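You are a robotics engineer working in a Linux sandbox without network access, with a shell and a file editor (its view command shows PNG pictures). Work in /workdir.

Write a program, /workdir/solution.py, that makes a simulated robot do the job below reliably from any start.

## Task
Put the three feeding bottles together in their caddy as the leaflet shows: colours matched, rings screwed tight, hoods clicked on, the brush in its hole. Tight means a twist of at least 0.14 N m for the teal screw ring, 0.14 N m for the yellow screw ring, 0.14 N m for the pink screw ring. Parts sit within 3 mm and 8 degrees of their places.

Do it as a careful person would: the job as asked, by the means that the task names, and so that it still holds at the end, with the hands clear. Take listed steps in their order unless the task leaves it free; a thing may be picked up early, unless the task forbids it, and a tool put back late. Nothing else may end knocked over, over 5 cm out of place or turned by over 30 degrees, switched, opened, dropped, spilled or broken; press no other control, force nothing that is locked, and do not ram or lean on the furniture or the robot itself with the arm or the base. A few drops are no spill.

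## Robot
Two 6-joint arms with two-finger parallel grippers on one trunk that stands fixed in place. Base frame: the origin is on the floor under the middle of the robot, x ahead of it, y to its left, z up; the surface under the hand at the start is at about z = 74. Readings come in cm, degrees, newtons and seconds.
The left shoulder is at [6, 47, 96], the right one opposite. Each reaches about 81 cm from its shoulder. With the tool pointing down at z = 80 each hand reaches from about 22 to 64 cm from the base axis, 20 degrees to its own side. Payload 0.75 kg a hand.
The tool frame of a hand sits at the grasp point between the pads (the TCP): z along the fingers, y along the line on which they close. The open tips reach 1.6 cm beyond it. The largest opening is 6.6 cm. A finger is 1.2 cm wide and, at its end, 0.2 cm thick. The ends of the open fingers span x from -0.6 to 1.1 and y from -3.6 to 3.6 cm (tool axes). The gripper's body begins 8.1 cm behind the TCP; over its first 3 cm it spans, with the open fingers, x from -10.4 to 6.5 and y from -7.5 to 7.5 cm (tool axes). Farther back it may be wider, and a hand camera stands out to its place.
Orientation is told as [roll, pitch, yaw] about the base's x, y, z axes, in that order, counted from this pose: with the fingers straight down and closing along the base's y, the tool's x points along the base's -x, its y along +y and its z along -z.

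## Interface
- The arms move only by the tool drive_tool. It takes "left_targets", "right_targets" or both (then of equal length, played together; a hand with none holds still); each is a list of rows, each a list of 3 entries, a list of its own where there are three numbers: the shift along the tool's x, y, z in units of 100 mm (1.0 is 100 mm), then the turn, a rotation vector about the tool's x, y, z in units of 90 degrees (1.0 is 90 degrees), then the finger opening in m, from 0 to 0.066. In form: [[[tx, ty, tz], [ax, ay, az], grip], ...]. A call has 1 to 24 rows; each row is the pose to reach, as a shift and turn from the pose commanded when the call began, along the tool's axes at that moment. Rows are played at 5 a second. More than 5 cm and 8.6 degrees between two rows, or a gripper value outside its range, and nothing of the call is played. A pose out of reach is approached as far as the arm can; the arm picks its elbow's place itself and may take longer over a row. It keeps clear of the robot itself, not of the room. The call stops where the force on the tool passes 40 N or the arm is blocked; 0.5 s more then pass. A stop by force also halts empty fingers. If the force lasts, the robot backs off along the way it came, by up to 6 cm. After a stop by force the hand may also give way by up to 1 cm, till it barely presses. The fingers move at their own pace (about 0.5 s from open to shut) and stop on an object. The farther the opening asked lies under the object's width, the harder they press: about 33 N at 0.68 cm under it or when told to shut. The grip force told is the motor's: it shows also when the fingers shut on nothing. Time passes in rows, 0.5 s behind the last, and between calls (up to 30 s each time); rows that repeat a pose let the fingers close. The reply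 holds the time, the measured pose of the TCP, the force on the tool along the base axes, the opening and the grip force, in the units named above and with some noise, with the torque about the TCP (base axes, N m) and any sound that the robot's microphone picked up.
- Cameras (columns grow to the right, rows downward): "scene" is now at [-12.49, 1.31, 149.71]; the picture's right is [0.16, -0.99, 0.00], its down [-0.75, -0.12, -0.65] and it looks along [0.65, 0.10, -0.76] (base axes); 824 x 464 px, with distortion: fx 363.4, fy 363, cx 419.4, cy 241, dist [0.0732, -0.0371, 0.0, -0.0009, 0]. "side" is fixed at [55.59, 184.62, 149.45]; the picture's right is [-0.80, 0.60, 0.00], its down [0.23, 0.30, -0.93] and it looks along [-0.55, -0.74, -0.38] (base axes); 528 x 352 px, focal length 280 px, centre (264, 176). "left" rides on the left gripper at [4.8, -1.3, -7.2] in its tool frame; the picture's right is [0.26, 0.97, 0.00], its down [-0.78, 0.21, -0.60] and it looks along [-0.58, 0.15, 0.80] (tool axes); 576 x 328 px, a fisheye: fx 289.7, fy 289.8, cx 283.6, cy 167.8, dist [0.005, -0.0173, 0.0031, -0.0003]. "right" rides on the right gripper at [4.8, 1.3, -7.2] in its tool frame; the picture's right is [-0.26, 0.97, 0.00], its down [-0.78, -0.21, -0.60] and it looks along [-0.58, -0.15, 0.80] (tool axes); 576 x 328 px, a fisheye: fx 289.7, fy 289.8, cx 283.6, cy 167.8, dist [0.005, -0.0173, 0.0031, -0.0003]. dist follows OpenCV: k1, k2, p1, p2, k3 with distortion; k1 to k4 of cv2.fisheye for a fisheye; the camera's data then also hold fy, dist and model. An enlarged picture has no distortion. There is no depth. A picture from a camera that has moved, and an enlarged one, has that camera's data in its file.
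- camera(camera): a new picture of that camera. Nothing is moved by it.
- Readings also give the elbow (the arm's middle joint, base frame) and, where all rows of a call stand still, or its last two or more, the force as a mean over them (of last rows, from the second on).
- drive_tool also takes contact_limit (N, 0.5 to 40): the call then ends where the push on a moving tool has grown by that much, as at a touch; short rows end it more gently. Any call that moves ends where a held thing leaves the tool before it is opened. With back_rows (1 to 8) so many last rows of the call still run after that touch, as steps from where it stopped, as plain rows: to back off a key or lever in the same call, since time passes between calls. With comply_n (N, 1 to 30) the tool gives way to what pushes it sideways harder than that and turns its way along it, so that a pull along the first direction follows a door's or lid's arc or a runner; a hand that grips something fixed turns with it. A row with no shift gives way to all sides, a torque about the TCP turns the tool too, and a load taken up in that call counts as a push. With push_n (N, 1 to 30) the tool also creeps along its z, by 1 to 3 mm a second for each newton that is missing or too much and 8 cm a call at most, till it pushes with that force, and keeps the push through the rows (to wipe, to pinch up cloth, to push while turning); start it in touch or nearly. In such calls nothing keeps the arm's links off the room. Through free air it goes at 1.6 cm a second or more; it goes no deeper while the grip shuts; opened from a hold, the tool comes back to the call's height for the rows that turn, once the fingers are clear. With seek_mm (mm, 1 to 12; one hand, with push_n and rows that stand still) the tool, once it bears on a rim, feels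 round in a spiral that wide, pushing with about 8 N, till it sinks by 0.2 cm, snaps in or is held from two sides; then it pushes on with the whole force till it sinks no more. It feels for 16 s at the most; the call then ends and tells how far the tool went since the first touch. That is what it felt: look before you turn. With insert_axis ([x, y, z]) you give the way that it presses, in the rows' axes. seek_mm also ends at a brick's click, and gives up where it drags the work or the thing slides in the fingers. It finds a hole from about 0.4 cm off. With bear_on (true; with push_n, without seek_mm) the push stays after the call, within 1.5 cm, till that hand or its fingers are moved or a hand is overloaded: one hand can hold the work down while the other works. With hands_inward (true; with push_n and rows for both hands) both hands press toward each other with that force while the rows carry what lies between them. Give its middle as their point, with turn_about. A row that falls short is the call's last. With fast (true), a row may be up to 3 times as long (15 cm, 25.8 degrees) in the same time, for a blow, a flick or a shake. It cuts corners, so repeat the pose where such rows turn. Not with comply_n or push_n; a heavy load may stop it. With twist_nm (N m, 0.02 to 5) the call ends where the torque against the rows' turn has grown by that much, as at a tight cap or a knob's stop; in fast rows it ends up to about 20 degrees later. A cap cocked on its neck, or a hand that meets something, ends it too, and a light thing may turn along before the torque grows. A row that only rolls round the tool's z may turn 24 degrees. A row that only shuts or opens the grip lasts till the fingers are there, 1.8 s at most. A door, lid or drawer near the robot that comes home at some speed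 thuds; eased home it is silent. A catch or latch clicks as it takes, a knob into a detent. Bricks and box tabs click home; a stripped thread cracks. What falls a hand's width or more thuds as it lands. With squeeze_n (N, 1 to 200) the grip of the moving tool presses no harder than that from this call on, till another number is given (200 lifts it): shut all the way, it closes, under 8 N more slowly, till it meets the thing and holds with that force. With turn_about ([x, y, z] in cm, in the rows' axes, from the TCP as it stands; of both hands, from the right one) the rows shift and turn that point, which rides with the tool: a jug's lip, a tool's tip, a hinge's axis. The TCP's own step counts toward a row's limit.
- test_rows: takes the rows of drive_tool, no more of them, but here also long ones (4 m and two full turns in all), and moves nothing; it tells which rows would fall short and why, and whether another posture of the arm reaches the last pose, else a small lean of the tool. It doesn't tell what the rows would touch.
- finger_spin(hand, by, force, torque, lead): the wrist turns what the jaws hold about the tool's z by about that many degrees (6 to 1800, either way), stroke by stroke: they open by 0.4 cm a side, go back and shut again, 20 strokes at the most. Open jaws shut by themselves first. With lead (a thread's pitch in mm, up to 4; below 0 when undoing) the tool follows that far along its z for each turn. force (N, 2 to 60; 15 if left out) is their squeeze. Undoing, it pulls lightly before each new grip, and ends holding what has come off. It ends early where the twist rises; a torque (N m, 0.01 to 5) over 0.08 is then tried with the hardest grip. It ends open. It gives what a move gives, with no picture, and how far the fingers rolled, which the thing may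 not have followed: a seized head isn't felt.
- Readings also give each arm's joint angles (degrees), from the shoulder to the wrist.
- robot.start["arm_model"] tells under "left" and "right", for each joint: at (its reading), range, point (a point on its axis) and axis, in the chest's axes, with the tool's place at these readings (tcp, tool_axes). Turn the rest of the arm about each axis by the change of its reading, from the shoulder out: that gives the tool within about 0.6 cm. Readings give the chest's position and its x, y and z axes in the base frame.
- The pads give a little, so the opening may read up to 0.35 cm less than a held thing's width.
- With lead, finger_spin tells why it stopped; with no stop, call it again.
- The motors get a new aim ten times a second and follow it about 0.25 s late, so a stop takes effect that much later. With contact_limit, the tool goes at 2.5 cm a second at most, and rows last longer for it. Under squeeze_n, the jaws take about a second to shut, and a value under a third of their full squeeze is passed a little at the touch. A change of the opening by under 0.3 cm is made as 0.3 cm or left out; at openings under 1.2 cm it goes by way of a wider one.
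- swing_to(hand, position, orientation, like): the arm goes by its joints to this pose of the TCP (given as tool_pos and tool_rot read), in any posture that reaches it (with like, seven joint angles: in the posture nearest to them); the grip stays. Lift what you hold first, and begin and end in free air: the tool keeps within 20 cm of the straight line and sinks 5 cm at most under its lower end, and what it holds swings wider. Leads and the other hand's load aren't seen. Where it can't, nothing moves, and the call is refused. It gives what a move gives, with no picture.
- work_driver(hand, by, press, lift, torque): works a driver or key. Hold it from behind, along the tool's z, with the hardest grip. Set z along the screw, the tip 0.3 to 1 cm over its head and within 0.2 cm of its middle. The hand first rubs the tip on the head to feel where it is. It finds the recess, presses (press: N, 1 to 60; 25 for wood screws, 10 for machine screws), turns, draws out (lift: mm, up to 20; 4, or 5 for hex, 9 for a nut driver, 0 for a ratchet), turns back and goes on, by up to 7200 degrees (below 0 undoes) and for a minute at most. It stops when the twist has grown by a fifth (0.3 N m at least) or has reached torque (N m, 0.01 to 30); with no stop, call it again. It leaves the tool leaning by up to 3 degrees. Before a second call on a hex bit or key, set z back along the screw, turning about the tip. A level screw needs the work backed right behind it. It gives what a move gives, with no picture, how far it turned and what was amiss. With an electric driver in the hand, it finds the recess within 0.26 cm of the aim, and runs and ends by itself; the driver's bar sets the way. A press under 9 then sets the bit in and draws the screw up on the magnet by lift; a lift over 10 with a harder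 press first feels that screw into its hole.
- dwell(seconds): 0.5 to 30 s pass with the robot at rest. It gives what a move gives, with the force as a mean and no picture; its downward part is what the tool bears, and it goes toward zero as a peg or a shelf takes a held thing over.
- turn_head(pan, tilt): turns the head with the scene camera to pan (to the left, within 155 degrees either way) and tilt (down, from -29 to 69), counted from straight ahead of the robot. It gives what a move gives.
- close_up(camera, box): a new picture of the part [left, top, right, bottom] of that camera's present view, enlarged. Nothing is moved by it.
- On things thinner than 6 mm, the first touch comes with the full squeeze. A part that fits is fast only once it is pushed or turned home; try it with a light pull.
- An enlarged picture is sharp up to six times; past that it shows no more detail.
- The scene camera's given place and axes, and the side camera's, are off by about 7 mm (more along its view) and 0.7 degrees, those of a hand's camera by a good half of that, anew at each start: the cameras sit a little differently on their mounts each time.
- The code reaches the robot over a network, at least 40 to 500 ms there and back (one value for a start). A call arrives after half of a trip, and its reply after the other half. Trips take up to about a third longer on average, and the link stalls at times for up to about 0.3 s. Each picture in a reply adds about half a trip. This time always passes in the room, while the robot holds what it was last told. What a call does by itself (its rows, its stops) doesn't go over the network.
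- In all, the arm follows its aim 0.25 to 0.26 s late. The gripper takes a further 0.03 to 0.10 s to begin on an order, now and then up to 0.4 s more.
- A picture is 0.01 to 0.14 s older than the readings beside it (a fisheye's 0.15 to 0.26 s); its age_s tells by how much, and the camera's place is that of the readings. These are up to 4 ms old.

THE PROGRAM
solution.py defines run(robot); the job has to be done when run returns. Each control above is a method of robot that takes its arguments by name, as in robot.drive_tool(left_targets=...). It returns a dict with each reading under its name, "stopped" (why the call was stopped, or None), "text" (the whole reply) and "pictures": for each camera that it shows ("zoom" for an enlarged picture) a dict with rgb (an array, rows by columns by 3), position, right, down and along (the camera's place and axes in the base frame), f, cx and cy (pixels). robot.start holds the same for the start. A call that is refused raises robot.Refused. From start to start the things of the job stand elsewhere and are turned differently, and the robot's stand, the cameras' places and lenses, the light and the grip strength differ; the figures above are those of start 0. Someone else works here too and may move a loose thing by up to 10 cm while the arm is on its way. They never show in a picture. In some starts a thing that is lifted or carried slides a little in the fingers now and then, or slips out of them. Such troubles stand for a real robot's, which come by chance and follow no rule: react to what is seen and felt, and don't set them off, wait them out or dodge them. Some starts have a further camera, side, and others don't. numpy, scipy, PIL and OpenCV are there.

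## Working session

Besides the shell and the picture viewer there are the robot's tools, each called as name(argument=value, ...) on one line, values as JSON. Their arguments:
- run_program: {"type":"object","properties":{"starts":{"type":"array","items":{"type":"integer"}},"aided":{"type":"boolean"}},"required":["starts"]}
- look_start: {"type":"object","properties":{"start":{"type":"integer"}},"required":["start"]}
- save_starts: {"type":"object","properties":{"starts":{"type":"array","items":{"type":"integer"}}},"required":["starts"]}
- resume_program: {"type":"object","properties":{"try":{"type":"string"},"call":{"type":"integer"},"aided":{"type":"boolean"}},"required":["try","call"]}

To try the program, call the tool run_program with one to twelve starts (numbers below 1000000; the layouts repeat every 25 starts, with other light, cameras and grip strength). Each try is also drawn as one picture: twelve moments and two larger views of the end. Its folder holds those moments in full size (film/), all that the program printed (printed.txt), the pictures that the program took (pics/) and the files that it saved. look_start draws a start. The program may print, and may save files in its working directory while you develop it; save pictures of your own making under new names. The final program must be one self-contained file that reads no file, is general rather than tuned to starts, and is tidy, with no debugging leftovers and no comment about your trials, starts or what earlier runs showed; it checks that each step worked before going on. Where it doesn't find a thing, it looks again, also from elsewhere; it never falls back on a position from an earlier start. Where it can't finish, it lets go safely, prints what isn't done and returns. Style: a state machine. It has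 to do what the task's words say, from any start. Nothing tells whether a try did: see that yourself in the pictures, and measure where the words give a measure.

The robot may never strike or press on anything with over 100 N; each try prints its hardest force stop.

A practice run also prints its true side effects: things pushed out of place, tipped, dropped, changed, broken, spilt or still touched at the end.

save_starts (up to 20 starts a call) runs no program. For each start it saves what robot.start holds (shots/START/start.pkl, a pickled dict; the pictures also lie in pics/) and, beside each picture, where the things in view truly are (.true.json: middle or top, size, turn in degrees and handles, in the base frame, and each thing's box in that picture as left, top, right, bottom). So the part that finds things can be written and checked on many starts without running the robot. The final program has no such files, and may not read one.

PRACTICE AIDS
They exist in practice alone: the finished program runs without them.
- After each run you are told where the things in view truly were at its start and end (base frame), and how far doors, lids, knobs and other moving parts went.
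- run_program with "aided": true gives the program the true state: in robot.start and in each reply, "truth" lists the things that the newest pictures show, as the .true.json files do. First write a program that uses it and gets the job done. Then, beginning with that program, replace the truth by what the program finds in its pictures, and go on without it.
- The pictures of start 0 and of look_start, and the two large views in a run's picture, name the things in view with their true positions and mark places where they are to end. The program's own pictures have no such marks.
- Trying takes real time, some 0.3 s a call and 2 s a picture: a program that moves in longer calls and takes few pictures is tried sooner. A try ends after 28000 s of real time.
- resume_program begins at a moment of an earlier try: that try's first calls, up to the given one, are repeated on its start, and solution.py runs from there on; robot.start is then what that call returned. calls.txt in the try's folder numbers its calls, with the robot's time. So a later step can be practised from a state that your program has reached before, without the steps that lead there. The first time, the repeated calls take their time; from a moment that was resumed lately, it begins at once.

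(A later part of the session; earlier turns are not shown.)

```bash
cd /workdir && cat src/x_dev.py build.py src/x_screw.py src/x_body.py tmp/lg.py tmp/sh.py tmp/ld.py; cat tmp/t11.py
```

```text
import pickle, time, traceback, base64, zlib, copy
np.set_printoptions(linewidth=200, suppress=True, precision=2)
class Tap:
    def __init__(s, robot, first=0): s._r, s.n, s.start, s.t, s.log, s.truth = robot, first, robot.start, 0, [], {}
    def __getattr__(s, name):
        f = getattr(s._r, name)
        def call(**kw):
            s.n += 1
            r = f(**kw)
            s.t = r.get('time', s.t)
            s.log.append((s.n, name, {k: (v if not k.endswith('targets') else len(v)) for k, v in kw.items()}, {k: v for k, v in r.items() if k not in ('pictures',)}))
            return r
        return call
DEV = dict(views={}, snaps=[], notes=[])
_vi = View.__init__
def _view_init(self, arm, picture):
    _vi(self, arm, picture); self.number = arm.robot.n
    DEV['views'][self.number] = dict(hand=arm.name, q=self.q, gap=self.gap, lens=self.lens, cal=arm.calibration.copy(), white=arm.white.copy())
View.__init__ = _view_init
def note(*a):
    DEV['notes'].append(f"[{TAP.n} {TAP.t:.0f}s] " + ' '.join(str(x) for x in a))
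class Pk(pickle.Pickler):
    def persistent_id(s, o):
        if isinstance(o, Tap): return ('robot',)
        if isinstance(o, Shape):
            for k, v in globals().items():
                if v is o: return ('global', k)
        if isinstance(o, Hold):
            for k, v in HOLDS.items():
                if o in v: return ('hold', k, v.index(o))
        if isinstance(o, type) and o.__name__ in ('Job', 'Arm', 'Scene', 'Planner', 'Part', 'View', 'Hold') : return ('global', o.__name__)
        if isinstance(o, np.ndarray) and o.size > 50000: return ('none',)
class Uk(pickle.Unpickler):
    def persistent_load(s, p):
        return {'robot': lambda: TAP, 'global': lambda: globals()[p[1]], 'hold': lambda: HOLDS[p[1]][p[2]], 'none': lambda: None}[p[0]]()
View.__getstate__ = lambda s: {k: v for k, v in s.__dict__.items() if k in ('arm', 'lens', 'q', 'gap', 'number', 'tool', 'camera', 'eye')}
Arm.__getstate__ = lambda s: {k: (v if k != 'reply' else None) for k, v in s.__dict__.items()}
import io
def snap(job, name):
    b = io.BytesIO(); Pk(b).dump(job); DEV['snaps'].append((TAP.n, TAP.t, name, zlib.compress(b.getvalue())))
def unsnap(b): return Uk(io.BytesIO(zlib.decompress(b))).load()
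def dev_save():
    st = dict(TAP.start); st['pictures'] = {h: dict(st['pictures'][h], rgb=np.zeros((328, 576, 0))) for h in HANDS}
    pickle.dump(dict(DEV, start=st, log=TAP.log), open('log.pkl', 'wb'))
    open('notes.txt', 'w').write('\n'.join(DEV['notes']) + '\n')
def _watch(name):
    f = getattr(Job, name)
    def g(self):
        snap(self, name); note('STATE', name, getattr(self, 'part', '') or '')
        try: return f(self)
        except Setback as e: note('SETBACK', e); raise
    g.__name__ = name
    setattr(Job, name, g)
import inspect
for _n, _f in list(vars(Job).items()):
    if inspect.isfunction(_f) and _f.__code__.co_argcount == 1 and _n not in ('run',) and _f.__code__.co_firstlineno >= Job.begin.__code__.co_firstlineno * 0 and _n in STATES: _watch(_n)
def run(robot):
    global TAP
    TAP = Tap(robot, RESUME[0] if RESUME else 0); t0 = time.process_time()
    if RESUME:
        TAP.start = dict(robot.start); TAP.start.update(RESUME[3])
        job = unsnap(RESUME[2]); job.begin = getattr(job, RESUME[1])
        for a in job.arms: a.reply = robot.start
        job.scene.anchor(job.scene.caddy)
        for p in job.scene.parts:
            if p.seated and 'KEEP' not in globals(): p.pose = job.seat(p.kind, p.hole)
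        job.views = []
    else: job = Job(TAP)
    try: job.run()
    except BaseException: print(traceback.format_exc()[-1500:])
    finally:
        job.__dict__.pop('begin', None); snap(job, 'end'); dev_save(); print(f'calls {TAP.n} time {TAP.t:.0f} cpu {time.process_time() - t0:.0f} views {len(DEV["views"])}')
_send = Arm.send
def _logged(self, aims, opening=None, **o):
    r = _send(self, aims, opening, **o)
    DEV.setdefault('aims', []).append((TAP.n, self.name, np.array(aims[-1]), self.q.copy(), r))
    return r
Arm.send = _logged
import sys,glob,re,pickle,base64,zlib
src=''.join(open(f).read() for f in sorted(glob.glob('/workdir/src/[a-w]_*.py')))
args=sys.argv[1:]
if 'final' in args:
    open('/workdir/solution.py','w').write(re.sub(r'\n *note\(.*\)  # dev','',src));sys.exit()
extra=''.join(open(f'/workdir/src/{a}').read() for a in args if a.endswith('.py'));args=[a for a in args if not a.endswith('.py')]
body=src[src.index('    # -- states'):]
states=re.findall(r'    def (\w+)\(self\):',body+extra)
res='None'
if args:
    d=pickle.load(open(glob.glob(f'/workdir/runs/{args[0]}*')[0]+'/log.pkl','rb'))
    s=[s for s in d['snaps'] if s[0]==int(args[1]) and (len(args)<4 or s[2]==args[3])][0]
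    print('resume',s[:3])
    blob=pickle.dumps((s[0],args[2] if len(args)>2 else s[2],s[3],{k:d['start'][k] for k in ('pictures','arm_model')}))
    res=f'__import__("pickle").loads(__import__("base64").b64decode({base64.b64encode(blob)!r}))'
open('/workdir/solution.py','w').write(src+extra+f'\nSTATES={states!r}\nRESUME={res}\n'+open('/workdir/src/x_dev.py').read())

def tr(arm, name):
    t = [t for t in arm.reply['truth'] if t['name'] == name]
    return t and (t[0]['centre'], t[0]['yaw'], t[0]['tilt'])
def rep(self, tag, st=None):
    a = self.arm; r = a.reply; c = self.part.paint
    extra = [l for l in r['text'].split('\n') if not l.startswith(('left_', 'right_', 'time', 'chest', 'head')) and l.strip() and 'joints allow' not in l] + [k for k in r if 'sound' in k or 'heard' in k]
    note(tag, tr(a, {'hood': c + ' teat hood', 'brush': 'teat brush', 'teat': 'bottle teat'}[self.part.kind]), 'gap', a.gap, r[a.name + '_grasp_force'], 'F', r[a.name + '_contact_force'], 'at', (a.tool @ inverse(self.hold.tool))[:3, 3] - self.place[:3, 3], st or '', extra or '')
FITTINGS['hood'] = Fitting(9.35, 5.0, 0.8, 12); FITTINGS['teat'] = Fitting(8.8, 2.5, 1.1, 2.5); FITTINGS['ring'] = Fitting(7.35, 2.5, 1.1, 2.5)
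class X(Job):
    def choose(self): return None
    def release(self):
        self.arm.grip(0, squeeze_n=200)
        rep(self, 'down')
        q = self.arm.q.copy()
        for F in (4, 8, 12, 15, 18, 21, 24, 27, 30):
            st = self.arm.follow([q] * 2, press=F); rep(self, f'press {F}', st)
        self.arm.follow([q] * 2, press=[10, 0]); rep(self, 'eased')
        self.arm.grip(0, squeeze_n=3); rep(self, 'light')
        self.arm.follow([q] * 3, press=[-2, -4, -6]); rep(self, 'pull')
        self.arm.follow([q] * 3, press=[-2, 0, 2]); rep(self, 'back')
        return _release(self)
_release = Job.release
Job.choose = X.choose; Job.release = X.release

def _probe(self):
    rng = np.random.default_rng(1)
    for arm in self.arms: self.park(arm)
    out = []
    arm = self.arms[0]
    plate = (pose(), np.array([-20, -62, 77.]), np.array([17, 62, 83.]))
    sc = Scene(pose(position=[300, 0, 10])); sc.boxes = {'plate': plate}
    while len(out) < 260:
        tool = pose(pointing(rng.uniform(-120, 120), rng.uniform(0, 75), rng.choice([0, 0, 180]) + rng.uniform(-20, 20)), [rng.uniform(18, 40), rng.uniform(-10, 60), rng.uniform(75, 86)])
        if arm.ease(tool) < 0: continue
        b = hand_balls(arm, 6.6); room = (sc.clearance(apply(tool, b[:, :3]), cap=20) - b[:, 3]).min()
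        if not -3 < room < 7: continue
        q = arm.joints_for(tool)[0]; up = q + [0, -35, 0, 0, 0, 0]
        path = np.vstack([np.linspace(arm.aim, up, 9)[1:], np.linspace(up, q, 5)[1:]])
        steps = inverse(arm.forward(arm.aim)) @ arm.forward(path)
        rows = [[(s[:3, 3] / 10).tolist(), (turn_of(s[:3, :3]) / 90).tolist(), .066] for s in steps]
        try: t = self.robot.test_rows(left_targets=rows)['text']
        except Exception as e: t = 'REF ' + str(e)
        out.append((q, tool, t))
    pickle.dump(out, open('probe.pkl', 'wb'))
    print(out[0][2][:500]); print(out[1][2][:500])
Job.begin = _probe
from ld import *
import re,os,zlib,io
_dev=open('/workdir/src/x_dev.py').read()
exec(_dev[_dev.index('class Pk'):_dev.index('View.__getstate__')])
class Tap: pass
class Log:
    def __init__(s,run,st):
        s.dir=sorted(glob.glob(f'/workdir/runs/{int(run):03d}_start{st}')+glob.glob(f'/workdir/runs/{int(run):03d}_start{st}_*'))[0];s.d=pickle.load(open(s.dir+'/log.pkl','rb'));s.st=st
        s.robot=Rb();s.robot.start=s.d['start'];s.calls={c[0]:c for c in s.d['log']}
        s.files=dict(zip(list(s.d['views'])[::-1],sorted(glob.glob(s.dir+'/pics/*_zoom.png'),key=lambda f:-int(os.path.basename(f).split('_')[0]))))
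    def job(s,n=None,name=None):
        global TAP;TAP=s.robot
        sn=[x for x in s.d['snaps'] if (n is None or x[0]<=n) and (name is None or x[2]==name)][-1]
        return Uk(io.BytesIO(zlib.decompress(sn[3]))).load()
    def view(s,n,job,own=False):
        e=s.d['views'][n];v=View.__new__(View);v.arm=job.arms[HANDS.index(e['hand'])];v.lens=e['lens'];v.q=e['q'];v.gap=e['gap'];v.outlines={};v.number=n
        v.rgb=cv2.imread(s.files[n])[:,:,::-1].copy()
        if own: v.arm.calibration=e['cal']
        v.update();return v
    def views(s,a,b,job): return [s.view(n,job) for n in s.d['views'] if a<n<=b]
    def span(s,name,k=0):
        S=s.d['snaps'];i=[i for i,x in enumerate(S) if x[2]==name][k];return S[i][0],S[i+1][0]
def brief(sc,T,tol=.6,atol=8):
    b=[t for k,c,t in T if k=='brush'][0]['centre'];off=sc.caddy[:3,3]-[b[0]+15,b[1]+14.8,78];out=[]
    for p in sc.parts:
        if p.pose is None: out.append(f'{p}: LOST');continue
        t=min([t for k,cc,t in T if k==p.kind and cc==p.paint],key=lambda t:norm(t['centre']-cen(p)))
        e=cen(p)-t['centre']-off;a=angle(p.pose[:3,2],UP)
        if norm(e)>tol or abs(a-t['tilt'])>atol: out.append(f"{p}: {e.round(1)} {a:.0f}/{t['tilt']}")
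    return f'off {off[:2]} '+'; '.join(out)
from lg import *
# usage: sh.py run start cols size n... (suffix o: overlay of next snapshot)
L=Log(sys.argv[1],sys.argv[2]);ims=[]
for a in sys.argv[5:]:
    n=int(a.rstrip('om'));S=[x for x in L.d['snaps'] if x[0]>=n][0];j=L.job(S[0],S[2]);v=L.view(n,j)
    if a[-1]=='o':
        if j.held is not None: j.part.pose=v.tool@j.held
        im=overlay(v,j.scene,.15)
    elif a[-1]=='m': im=painted(v)[::-1,::-1]
    else: im=v.rgb[::-1,::-1]
    im=np.ascontiguousarray(im);cv2.putText(im,a,(5,30),0,1,(0,0,255),2);ims.append(im)
grid(ims,int(sys.argv[3]),size=int(sys.argv[4]))
import sys,pickle;sys.path.insert(0,'/workdir')
import glob
src=''.join(open(f).read() for f in sorted(glob.glob('/workdir/src/[a-w]_*.py')))
exec(compile(src,'lib','exec'))
np.set_printoptions(linewidth=200,suppress=True,precision=2)
class Rb: pass
def load(run,st):
    d=pickle.load(open(f'/workdir/runs/{run}_start{st}/log.pkl','rb'))
    r=Rb();r.start=pickle.load(open(f'/workdir/shots/{st%25}/start.pkl','rb'))
    arms={h:Arm(r,h) for h in HANDS}
    for h,c in zip(HANDS,d['cal']): arms[h].calibration=c if len(c)>15 else np.insert(c,9,[0,0])
    V=[]
    for e in d['views']:
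        v=View.__new__(View);v.arm=arms[e['hand']];v.rgb=e['rgb'];v.lens=e['lens'];v.q=e['q'];v.gap=e['gap'];v.tag=e['tag'];v.e=e;v.outlines={};v.update();V.append(v)
    return d,arms,V
def grid(ims,n,name='/workdir/tmp/a.png',size=None):
    if size: ims=[cv2.resize(i,(size,size),interpolation=cv2.INTER_AREA) for i in ims]
    ims=list(ims)
    while len(ims)%n: ims.append(np.zeros_like(ims[0]))
    cv2.imwrite(name,np.vstack([np.hstack(ims[i:i+n]) for i in range(0,len(ims),n)])[:,:,::-1])
def poly(im,uv,col,closed=False): cv2.polylines(im,[np.round(uv*16).astype(np.int32)],closed,col,1,cv2.LINE_AA,4)
def rectify(v,T,e1,e2,r1,r2,s=30,off=np.zeros(3),gamma=.55,step=2):
    a=np.arange(r1[0],r1[1],1/s);b=np.arange(r2[1],r2[0],-1/s)
    P=off+a[None,:,None]*np.array(e1)+b[:,None,None]*np.array(e2)
    uv=v.pixels(apply(T,P.reshape(-1,3))).reshape(len(b),len(a),2).astype(np.float32)
    im=cv2.remap(v.rgb,uv[...,0],uv[...,1],cv2.INTER_CUBIC)
    im=(255*(im/255.)**gamma).astype(np.uint8);o=im.copy()
    for x in np.arange(np.ceil(r1[0]/step)*step,r1[1],step):
        u=int(round((x-r1[0])*s));cv2.line(o,(u,0),(u,len(b)),(255,0,0),1);cv2.putText(im,f'{x:g}',(u+2,12),0,.4,(0,0,255))
    for y in np.arange(np.ceil(r2[0]/step)*step,r2[1],step):
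        u=int(round((r2[1]-y)*s));cv2.line(o,(0,u),(len(a),u),(255,0,0),1);cv2.putText(im,f'{y:g}',(2,u-2),0,.4,(0,0,255))
    return cv2.addWeighted(im,.7,o,.3,0)

def recal(run,st):
    import os
    d,arms,V=load(run,st);fn=f'/workdir/tmp/r_{run}_{st}.pkl'
    if os.path.exists(fn): cal,caddy=pickle.load(open(fn,'rb'))
    else:
        S=[(v,*f[:2]) for v in V if v.tag in('cal','survey') for f in [sight_caddy(v,78)] if f]
        caddy,m=calibrate(list(arms.values()),S,d['caddy']);cal=[a.calibration for a in arms.values()]
        print(caddy[:3,3],np.degrees(np.arctan2(caddy[1,0],caddy[0,0])),m.round(1),*cal,sep='\n')
        pickle.dump((cal,caddy),open(fn,'wb'))
    for a,c in zip(arms.values(),cal): a.calibration=c
    for v in V: v.update()
    for a in arms.values(): a.white=np.median([white_of(v,inverse(caddy)@v.camera) for v in V if v.arm is a and v.tag=='cal'][:3],0)
    return caddy,arms,V
import json
KN={'feeding bottle':'bottle','vent tube':'vent','bottle teat':'teat','screw ring':'ring','teat hood':'hood','teat brush':'brush'}
def kind_of(name):
    w=name.split();c=w[0] if w[0] in COLOURS else None
    k=KN[' '.join(w[1:] if c else w)];return k,c or {'vent':'purple','teat':'tan','brush':'orange'}[k]
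def truth(st):
    allt={}
    for f in glob.glob(f'/workdir/shots/{st%25}/pics/*.true.json'):
        for t in json.load(open(f))['things']: allt[(t['name'],tuple(t['centre']))]=t
    return [(*kind_of(t['name']),t) for t in allt.values()]
COL=dict(teal=(0,255,200),yellow=(255,255,0),pink=(255,60,160),purple=(150,0,255),tan=(170,100,40),orange=(255,80,0),blue=(30,60,110))
def painted(v):
    im=(v.rgb*.4).astype(np.uint8)
    for p,m in v.masks.items(): im[m]=COL[p]
    im[v.blind]=(im[v.blind]*.5+(40,0,0)).astype(np.uint8);return im
def draw(im,v,kind,P,col=(255,0,0),shape=None):
    sh=shape or PAINTED[kind];uv=v.pixels(apply(P,ball(sh.centre,sh.radius*1.1)));lo=np.clip(uv.min(0),0,575).astype(int);hi=np.clip(uv.max(0),0,575).astype(int)
    if (hi-lo).min()<3: return im
    st=max(1,int((hi-lo).max()/130));g=np.stack(np.meshgrid(np.arange(lo[0],hi[0],st),np.arange(lo[1],hi[1],st)),-1)
    d=passing(sh,P,v.eye,v.rays(g.reshape(-1,2)))[0].reshape(g.shape[:2]).astype(np.float32)
    if st>1: d=cv2.warpAffine(d,np.array([[st,0,0],[0,st,0.]]),((d.shape[1]-1)*st+1,(d.shape[0]-1)*st+1))
    cs,_=cv2.findContours((d<0).astype(np.uint8),cv2.RETR_LIST,cv2.CHAIN_APPROX_NONE);cv2.drawContours(im,cs,-1,col,1,offset=tuple(int(x) for x in lo));return im
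def report(sc,T):
    out=[]
    for p in sc.parts:
        if p.pose is None: out.append(f'{p}: LOST');continue
        c=[t for k,cc,t in T if k==p.kind and cc==p.paint]
        if not c: out.append(f'{p}: no truth {p.middle}');continue
        t=min(c,key=lambda t:norm(t['centre']-cen(p)))
        out.append(f"{p}: {cen(p)-t['centre']} {angle(p.pose[:3,2],UP):.0f}/{t['tilt']}")
    print('; '.join(out))
def overlay(v,sc,a=.3):
    im=cv2.addWeighted(painted(v),a,v.rgb,1-a,0)
    for p in sc.parts:
        if p.pose is not None and angle(p.middle-v.eye,v.camera[:3,2])<50: draw(im,v,p.kind,p.pose,(255,255,255) if p.seated else (255,0,0))
    for s,P in sc.posts:
        if angle(P[:3,3]-v.eye,v.camera[:3,2])<50: draw(im,v,None,P,(0,255,0),s)
    return im[::-1,::-1]

def cen(p): return apply(p.pose,BODIES[p.kind].centre[None])[0]
from ld import *
import time
def scene_of(st):
    r=Rb();r.start=pickle.load(open(f'/workdir/shots/{st}/start.pkl','rb'))
    arms=[Arm(r,h) for h in HANDS];T=truth(st)
    b=[t for k,c,t in T if k=='brush'][0]['centre']
    sc=Scene(pose(np.eye(3),[b[0]+15,b[1]+14.8,78]))
    sc.boxes['leaflet']=(pose(about(1,30),sc.spot(18,-6,.9)),LEAFLET_LOW,LEAFLET_HIGH)
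    for k,c,t in T:
        p=[p for p in sc.parts if p.kind==k and p.paint==c and p.pose is None][0]
        az=t['yaw']-90
        if t['tilt']==90: az=(az+45)%180-45
        if 0<t['tilt']<40:
            l=sc.local(np.array(t['centre']));d=np.r_[l[:2]-MAT_LOW[:2],MAT_HIGH[:2]-l[:2]];az=(180,270,0,90)[int(abs(d).argmin())]
        ax=about(2,az)@about(1,t['tilt']);p.pose=pose(ax,t['centre']-ax@BODIES[k].centre)
    sc.boxes.pop('unseen');sc.boxes['leaflet']=(pose(about(1,29),sc.spot(18.5,-11,1.15)),LEAFLET_LOW,LEAFLET_HIGH)
    import os
    if os.path.exists(f'sc{st}.pkl'):
        c,sc.boxes,P=pickle.load(open(f'sc{st}.pkl','rb'));sc.anchor(c)
        for p,q in zip(sc.parts,P): p.pose=q
    return sc,arms
H=dict(bottle=0,vent=4.6,teat=11.1,ring=9.3,hood=11.2,brush=0);RISE=dict(bottle=4.5,vent=7.5,teat=2.5,ring=6.5,hood=5,brush=4.5)
def seat_of(sc,kind,i): return pose(np.eye(3),sc.spot(0,DOTS[i,1] if kind!='brush' else BRUSH_HOLE_Y,-2.8+H[kind]))
if __name__=='__main__':
  for st in map(int,sys.argv[1:]):
    sc,arms=scene_of(st);pl=Planner(sc,arms);t0=time.time();out=[]
    holes=[seat_of(sc,'bottle',i) for i in range(3)]
    nm=lambda a,h:f'{a.name[0]}{h.slant}{"r" if h.roll else ""}{"*" if h.cost>=3 and not h.seats else ""}'
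    for p in sc.parts:
        if p.kind!='bottle' and sc.local(p.middle)[0]>0 and pl.walled_in(p,holes):
            m=pl.first_move(p,seat_of(sc,p.kind,COLOURS.index(p.paint) if p.paint in COLOURS else 1),RISE[p.kind],[],True)
            out.append(f'[{p.paint[0]}{p.kind[0].upper()}:'+(nm(*m[:2])+f'({pl.total:.0f})]' if m else 'FAIL]'))
            if m: p.pose=m[2]
    for kind in PAINTS:
        todo=[p for p in sc.parts if p.kind==kind];slots=[0,1,2]
        todo.sort(key=lambda p:-int(pl.walled_in(p,holes)) if kind=='bottle' else 0)
        again=set()
        while todo:
            p=todo.pop(0)
            i=COLOURS.index(p.paint) if p.paint in COLOURS else slots[int(np.argmin([abs(DOTS[s,1]-sc.local(p.middle)[1]) for s in slots]))]
            seat=seat_of(sc,kind,i);s=f'{p.paint[0]}{kind[0].upper()}:'
            for n in range(4):
                m=pl.first_move(p,seat,RISE[kind],[])
                if m is None: s+='FAIL';break
                a,h,P=m;s+=nm(a,h)+(f'({pl.total:.0f})' if n==0 else '')
                p.pose=P
                if P is seat: break
                s+='>'
            if m is None and p not in again: again.add(p);todo.append(p);continue
            if p.paint not in COLOURS: slots.remove(i)
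            p.pose=seat;out.append(s)
    print(st,sc.caddy[:2,3].round(),f'{time.time()-t0:.0f}s',' '.join(out),flush=True)
```

```bash
cd /workdir && ls; ls runs; ls runs/011_start0 runs/011_start0/film; cat runs/011_start0/notes.txt | head -80; cat shots/0/pics/*scene.true.json | head -c 1500
```

```text
build.py
pics
runs
shots
solution.py
src
start0
tmp
003_start0
004_start0
004_start15
004_start6
005_start6
006_start0
006_start9
007_start0
007_start13
007_start23
008_start0
008_start1
008_start10
008_start11
008_start2
008_start3
008_start4
008_start5
008_start6
008_start7
008_start8
008_start9
009_start0
010_start0
011_start0
012_start0
013_start0
014_start0
015_start0
016_start0
017_start0
runs/011_start0:
calls.txt
film
film.png
log.pkl
notes.txt
pics
printed.txt
solution.py

runs/011_start0/film:
00_0s.png
01_30s.png
02_72s.png
03_95s.png
04_124s.png
05_182s.png
06_237s.png
07_358s.png
08_457s.png
09_569s.png
10_784s.png
11_855s.png
[293 0s] STATE choose purple vent
[293 0s] move purple vent left 45 180 2.1 hole 1 [48.25  2.01 80.37]
[293 0s] STATE inspect purple vent
[296 554s] follow purple vent [34.52 28.44 75.35] [-0.75 -0.62  0.24] moved [ 0.18 -0.22 -0.01] share 0.83 cover 0.96 sight 1.00
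[299 558s] follow purple vent [34.52 28.43 75.4 ] [-0.75 -0.62  0.25] moved [-0.   -0.01  0.08] share 0.87 cover 0.96 sight 1.00
[299 558s] STATE take purple vent
[302 561s] follow purple vent [34.53 28.43 75.39] [-0.75 -0.61  0.24] moved [ 0.    0.01 -0.03] share 0.85 cover 0.98 sight 1.00
[306 567s] gripped 1.96 of 2.1 miss 0.10 [ 0.03  0.06 -0.1 ]
[309 570s] in hand [-5.31 -0.    6.08] [ 0.73  0.01 -0.69] moved [-0.15 -0.   -0.06] 1.5 share 0.96 cover 0.87 gap 1.96
[309 570s] STATE carry purple vent
[313 581s] in hand [-5.36 -0.03  5.99] [ 0.74  0.01 -0.68] moved [-0.05 -0.03 -0.09] 0.9 share 0.96 cover 0.91 gap 1.96
[313 581s] STATE lower purple vent
[318 588s] lowered, miss 0.05 [ 0.02 -0.13  0.02] [0.7, -0.6, 4.2]
[318 588s] STATE release purple vent
[322 594s] follow purple vent [48.33  1.9  80.35] [-0.  0.  1.] moved [ 0.03  0.04 -0.05] share 0.93 cover 0.97 sight 0.97
[322 594s] rests [ 0.07 -0.11 -0.02] 0.04787472483025662
[322 594s] STATE choose purple vent
[322 594s] move purple vent left 35 0 2.1 hole 2 [48.3  -6.49 80.37]
[322 594s] STATE inspect purple vent
[326 605s] follow purple vent [55.63 38.53 74.11] [-0.   -0.02  1.  ] moved [ 0.08 -0.2  -0.02] share 0.88 cover 0.97 sight 1.00
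[329 610s] follow purple vent [55.63 38.54 74.16] [-0.01 -0.01  1.  ] moved [-0.04  0.05  0.05] share 0.76 cover 0.95 sight 1.00
[329 610s] STATE take purple vent
[332 613s] follow purple vent [55.63 38.53 74.2 ] [-0.01  0.    1.  ] moved [-0.01  0.01  0.05] share 0.77 cover 0.97 sight 1.00
[337 620s] gripped 2.0 of 2.1 miss 0.10 [-0.06 -0.1   0.13]
[340 622s] in hand [ 4.45 -0.16  7.21] [-0.56  0.03 -0.83] moved [-0.19 -0.16  0.02] 1.5 share 0.76 cover 0.94 gap 2.0
[340 622s] STATE carry purple vent
[344 631s] in hand [ 4.48 -0.17  7.25] [-0.57  0.03 -0.82] moved [ 0.03 -0.01  0.04] 0.7 share 0.91 cover 0.97 gap 2.0
[344 631s] STATE lower purple vent
[352 641s] lowered, miss 0.05 [ 0.08 -0.07  0.05] [2.0, -3.3, 7.3]
[352 641s] STATE release purple vent
[356 646s] follow purple vent [48.44 -6.65 80.42] [-0.02  0.01  1.  ] moved [-0.01 -0.03 -0.01] share 0.88 cover 0.95 sight 0.95
[356 646s] rests [ 0.14 -0.16  0.04] 1.050941144157167
[356 646s] STATE choose purple vent
[356 646s] move tan teat right 25 0 2.96 hole 1 [48.25  2.01 86.87]
[356 646s] STATE inspect tan teat
[362 661s] follow tan teat [38.72 -1.52 75.13] [-0.   -0.01  1.  ] moved [ 0.03 -0.04  0.1 ] share 0.85 cover 0.95 sight 1.00
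[365 667s] follow tan teat [38.72 -1.56 75.13] [-0.  0.  1.] moved [-0.   -0.02 -0.  ] share 0.89 cover 0.98 sight 1.00
[365 667s] STATE take tan teat
[368 670s] follow tan teat [38.72 -1.56 75.12] [-0.  0.  1.] moved [-0.   -0.   -0.01] share 0.89 cover 0.98 sight 1.00
[371 676s] gripped 2.52 of 2.96 miss 0.10 [-0.09  0.02 -0.05]
[374 678s] in hand [ 0.82 -0.09  2.07] [-0.43  0.02 -0.9 ] moved [ 0.03 -0.09 -0.  ] 1.2 share 0.42 cover 0.85 gap 2.41
[374 678s] STATE carry tan teat
[377 683s] in hand [ 0.8  -0.18  2.06] [-0.41  0.05 -0.91] moved [-0.03 -0.09 -0.01] 2.2 share 0.42 cover 0.85 gap 2.41
[377 683s] STATE lower tan teat
[381 688s] lowered, miss 0.04 [0.19 0.41 0.99] [1.2, 2.0, 10.7]
[381 688s] STATE release tan teat
[385 694s] follow tan teat [48.22  2.47 87.74] [-0.07  0.07  0.99] moved [-0.37  0.18 -0.14] share 0.33 cover 0.86 sight 1.00
[385 694s] rests [-0.03  0.45  0.87] 5.911491466679479
[385 694s] STATE choose tan teat
[385 694s] move tan teat left 25 0 2.96 hole 0 [48.2  10.51 86.87]
[385 694s] STATE inspect tan teat
[391 711s] follow tan teat [27.12  2.96 75.02] [-0. -0.  1.] moved [-0.05 -0.13  0.07] share 0.86 cover 0.96 sight 1.00
[394 717s] follow tan teat [27.11  2.98 75.04] [ 0. -0.  1.] moved [0.01 0.02 0.03] share 0.78 cover 0.92 sight 0.99
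[394 717s] STATE take tan teat
[397 720s] follow tan teat [27.1   2.99 75.05] [ 0.01 -0.    1.  ] moved [-0.01  0.    0.01] share 0.73 cover 0.90 sight 0.99
[401 726s] gripped 2.52 of 2.96 miss 0.09 [-0.03 -0.2   0.36]
[404 728s] in hand [0.8  0.11 2.37] [-0.47 -0.01 -0.88] moved [-0.13  0.11 -0.08] 3.6 share 0.43 cover 0.86 gap 2.41
[404 728s] STATE carry tan teat
[408 739s] in hand [0.83 0.17 2.36] [-0.49 -0.02 -0.87] moved [ 0.04  0.06 -0.02] 1.9 share 0.31 cover 0.89 gap 2.41
[408 739s] STATE lower tan teat
[413 745s] lowered, miss 0.03 [ 0.28 -0.14  0.71] [0.0, -0.7, 9.8]
[413 745s] STATE release tan teat
[417 751s] follow tan teat [48.15 10.39 87.03] [-0.02  0.    1.  ] moved [-0.37  0.03 -0.55] share 0.73 cover 0.98 sight 1.00
[417 751s] rests [-0.05 -0.12  0.16] 1.0179874424628401
[417 751s] STATE choose tan teat
[417 751s] move tan teat left 35 0 2.96 hole 2 [48.3  -6.49 86.87]
[417 751s] STATE inspect tan teat
[421 760s] follow tan teat [33.22 34.95 74.77] [-0.02  0.    1.  ] moved [-0.16 -0.    0.08] share 0.96 cover 0.98 sight 1.00
[424 766s] follow tan teat [33.32 34.95 74.99] [-0.    0.01  1.  ] moved [0.13 0.02 0.21] share 0.85 cover 0.98 sight 1.00
[424 766s] STATE take tan teat
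[427 768s] follow tan teat [33.34 34.96 75.01] [-0.    0.02  1.  ] moved [0.03 0.02 0.02] share 0.83 cover 0.98 sight 1.00
[432 775s] gripped 2.48 of 2.96 miss 0.09 [0.07 0.08 0.02]
[435 778s] in hand [0.84 0.16 2.23] [-0.57 -0.02 -0.82] moved [-0.17  0.16  0.17] 1.1 share 0.48 cover 0.87 gap 2.37
[435 778s] STATE carry tan teat
[439 788s] in hand [0.83 0.28 2.2 ] [-0.55 -0.05 -0.84] moved [-0.02  0.13 -0.03] 2.1 share 0.34 cover 0.90 gap 2.37
[439 788s] STATE lower tan teat
[445 795s] lowered, miss 0.03 [ 0.4  -0.24  0.96] [3.5, -3.3, 11.0]
[445 795s] STATE release tan teat
[449 800s] follow tan teat [48.31 -6.34 87.2 ] [-0.05  0.03  1.  ] moved [-0.49  0.46 -0.65] share 0.58 cover 0.96 sight 1.00
[449 800s] rests [0.01 0.14 0.33] 3.3044625982813756
{"time_s": 0.0, "things": [{"name": "teal feeding bottle", "centre": [40.5, 35.3, 80.4], "size": [5.4, 5.4, 10.8], "yaw": 12.0, "tilt": 0, "foot_top_z": [75.0, 85.8], "box": [303, 224, 332, 267]}, {"name": "vent tube", "centre": [32.1, 26.1, 76.3], "size": [4.0, 4.0, 7.5], "yaw": -54.0, "tilt": 75, "foot_top_z": [73.4, 79.2], "box": [340, 278, 357, 302]}, {"name": "bottle teat", "centre": [27.5, 2.9, 77.0], "size": [4.0, 4.0, 4.0], "yaw": 100.0, "tilt": 0, "foot_top_z": [75.0, 79.0], "box": [432, 311, 449, 329]}, {"name": "yellow feeding bottle", "centre": [57.8, 29.1, 80.4], "size": [5.4, 5.4, 10.8], "yaw": -167.0, "tilt": 0, "foot_top_z": [75.0, 85.8], "box": [349, 181, 372, 221]}, {"name": "vent tube", "centre": [56.0, 38.3, 77.7], "size": [4.0, 4.0, 7.5], "yaw": -57.0, "tilt": 0, "foot_top_z": [74.0, 81.5], "box": [318, 196, 333, 219]}, {"name": "bottle teat", "centre": [33.8, 34.8, 77.0], "size": [4.0, 4.0, 4.0], "yaw": -97.0, "tilt": 0, "foot_top_z": [75.0, 79.0], "box": [306, 270, 322, 287]}, {"name": "pink feeding bottle",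 "centre": [46.3, 20.1, 80.4], "size": [5.4, 5.4, 10.8], "yaw": 60.0, "tilt": 0, "foot_top_z": [75.0, 85.8], "box": [371, 215, 395, 257]}, {"name": "vent tube", "centre": [59.6, 8.9, 75.7], "size": [4.0, 4.0, 7.5], "yaw": 51.0, "tilt": 84, "foot_top_z": [72.8, 78.7], "box": [425, 205, 444, 226]}, {"name": "bottle teat", "centre": [39.0, -1.7, 77.0], "size": [4.0, 4.0, 4.0], "yaw": 107.0, "tilt": 0, "foot_top_z": [75.0, 79.0], "box": [457, 271, 473, 2
```

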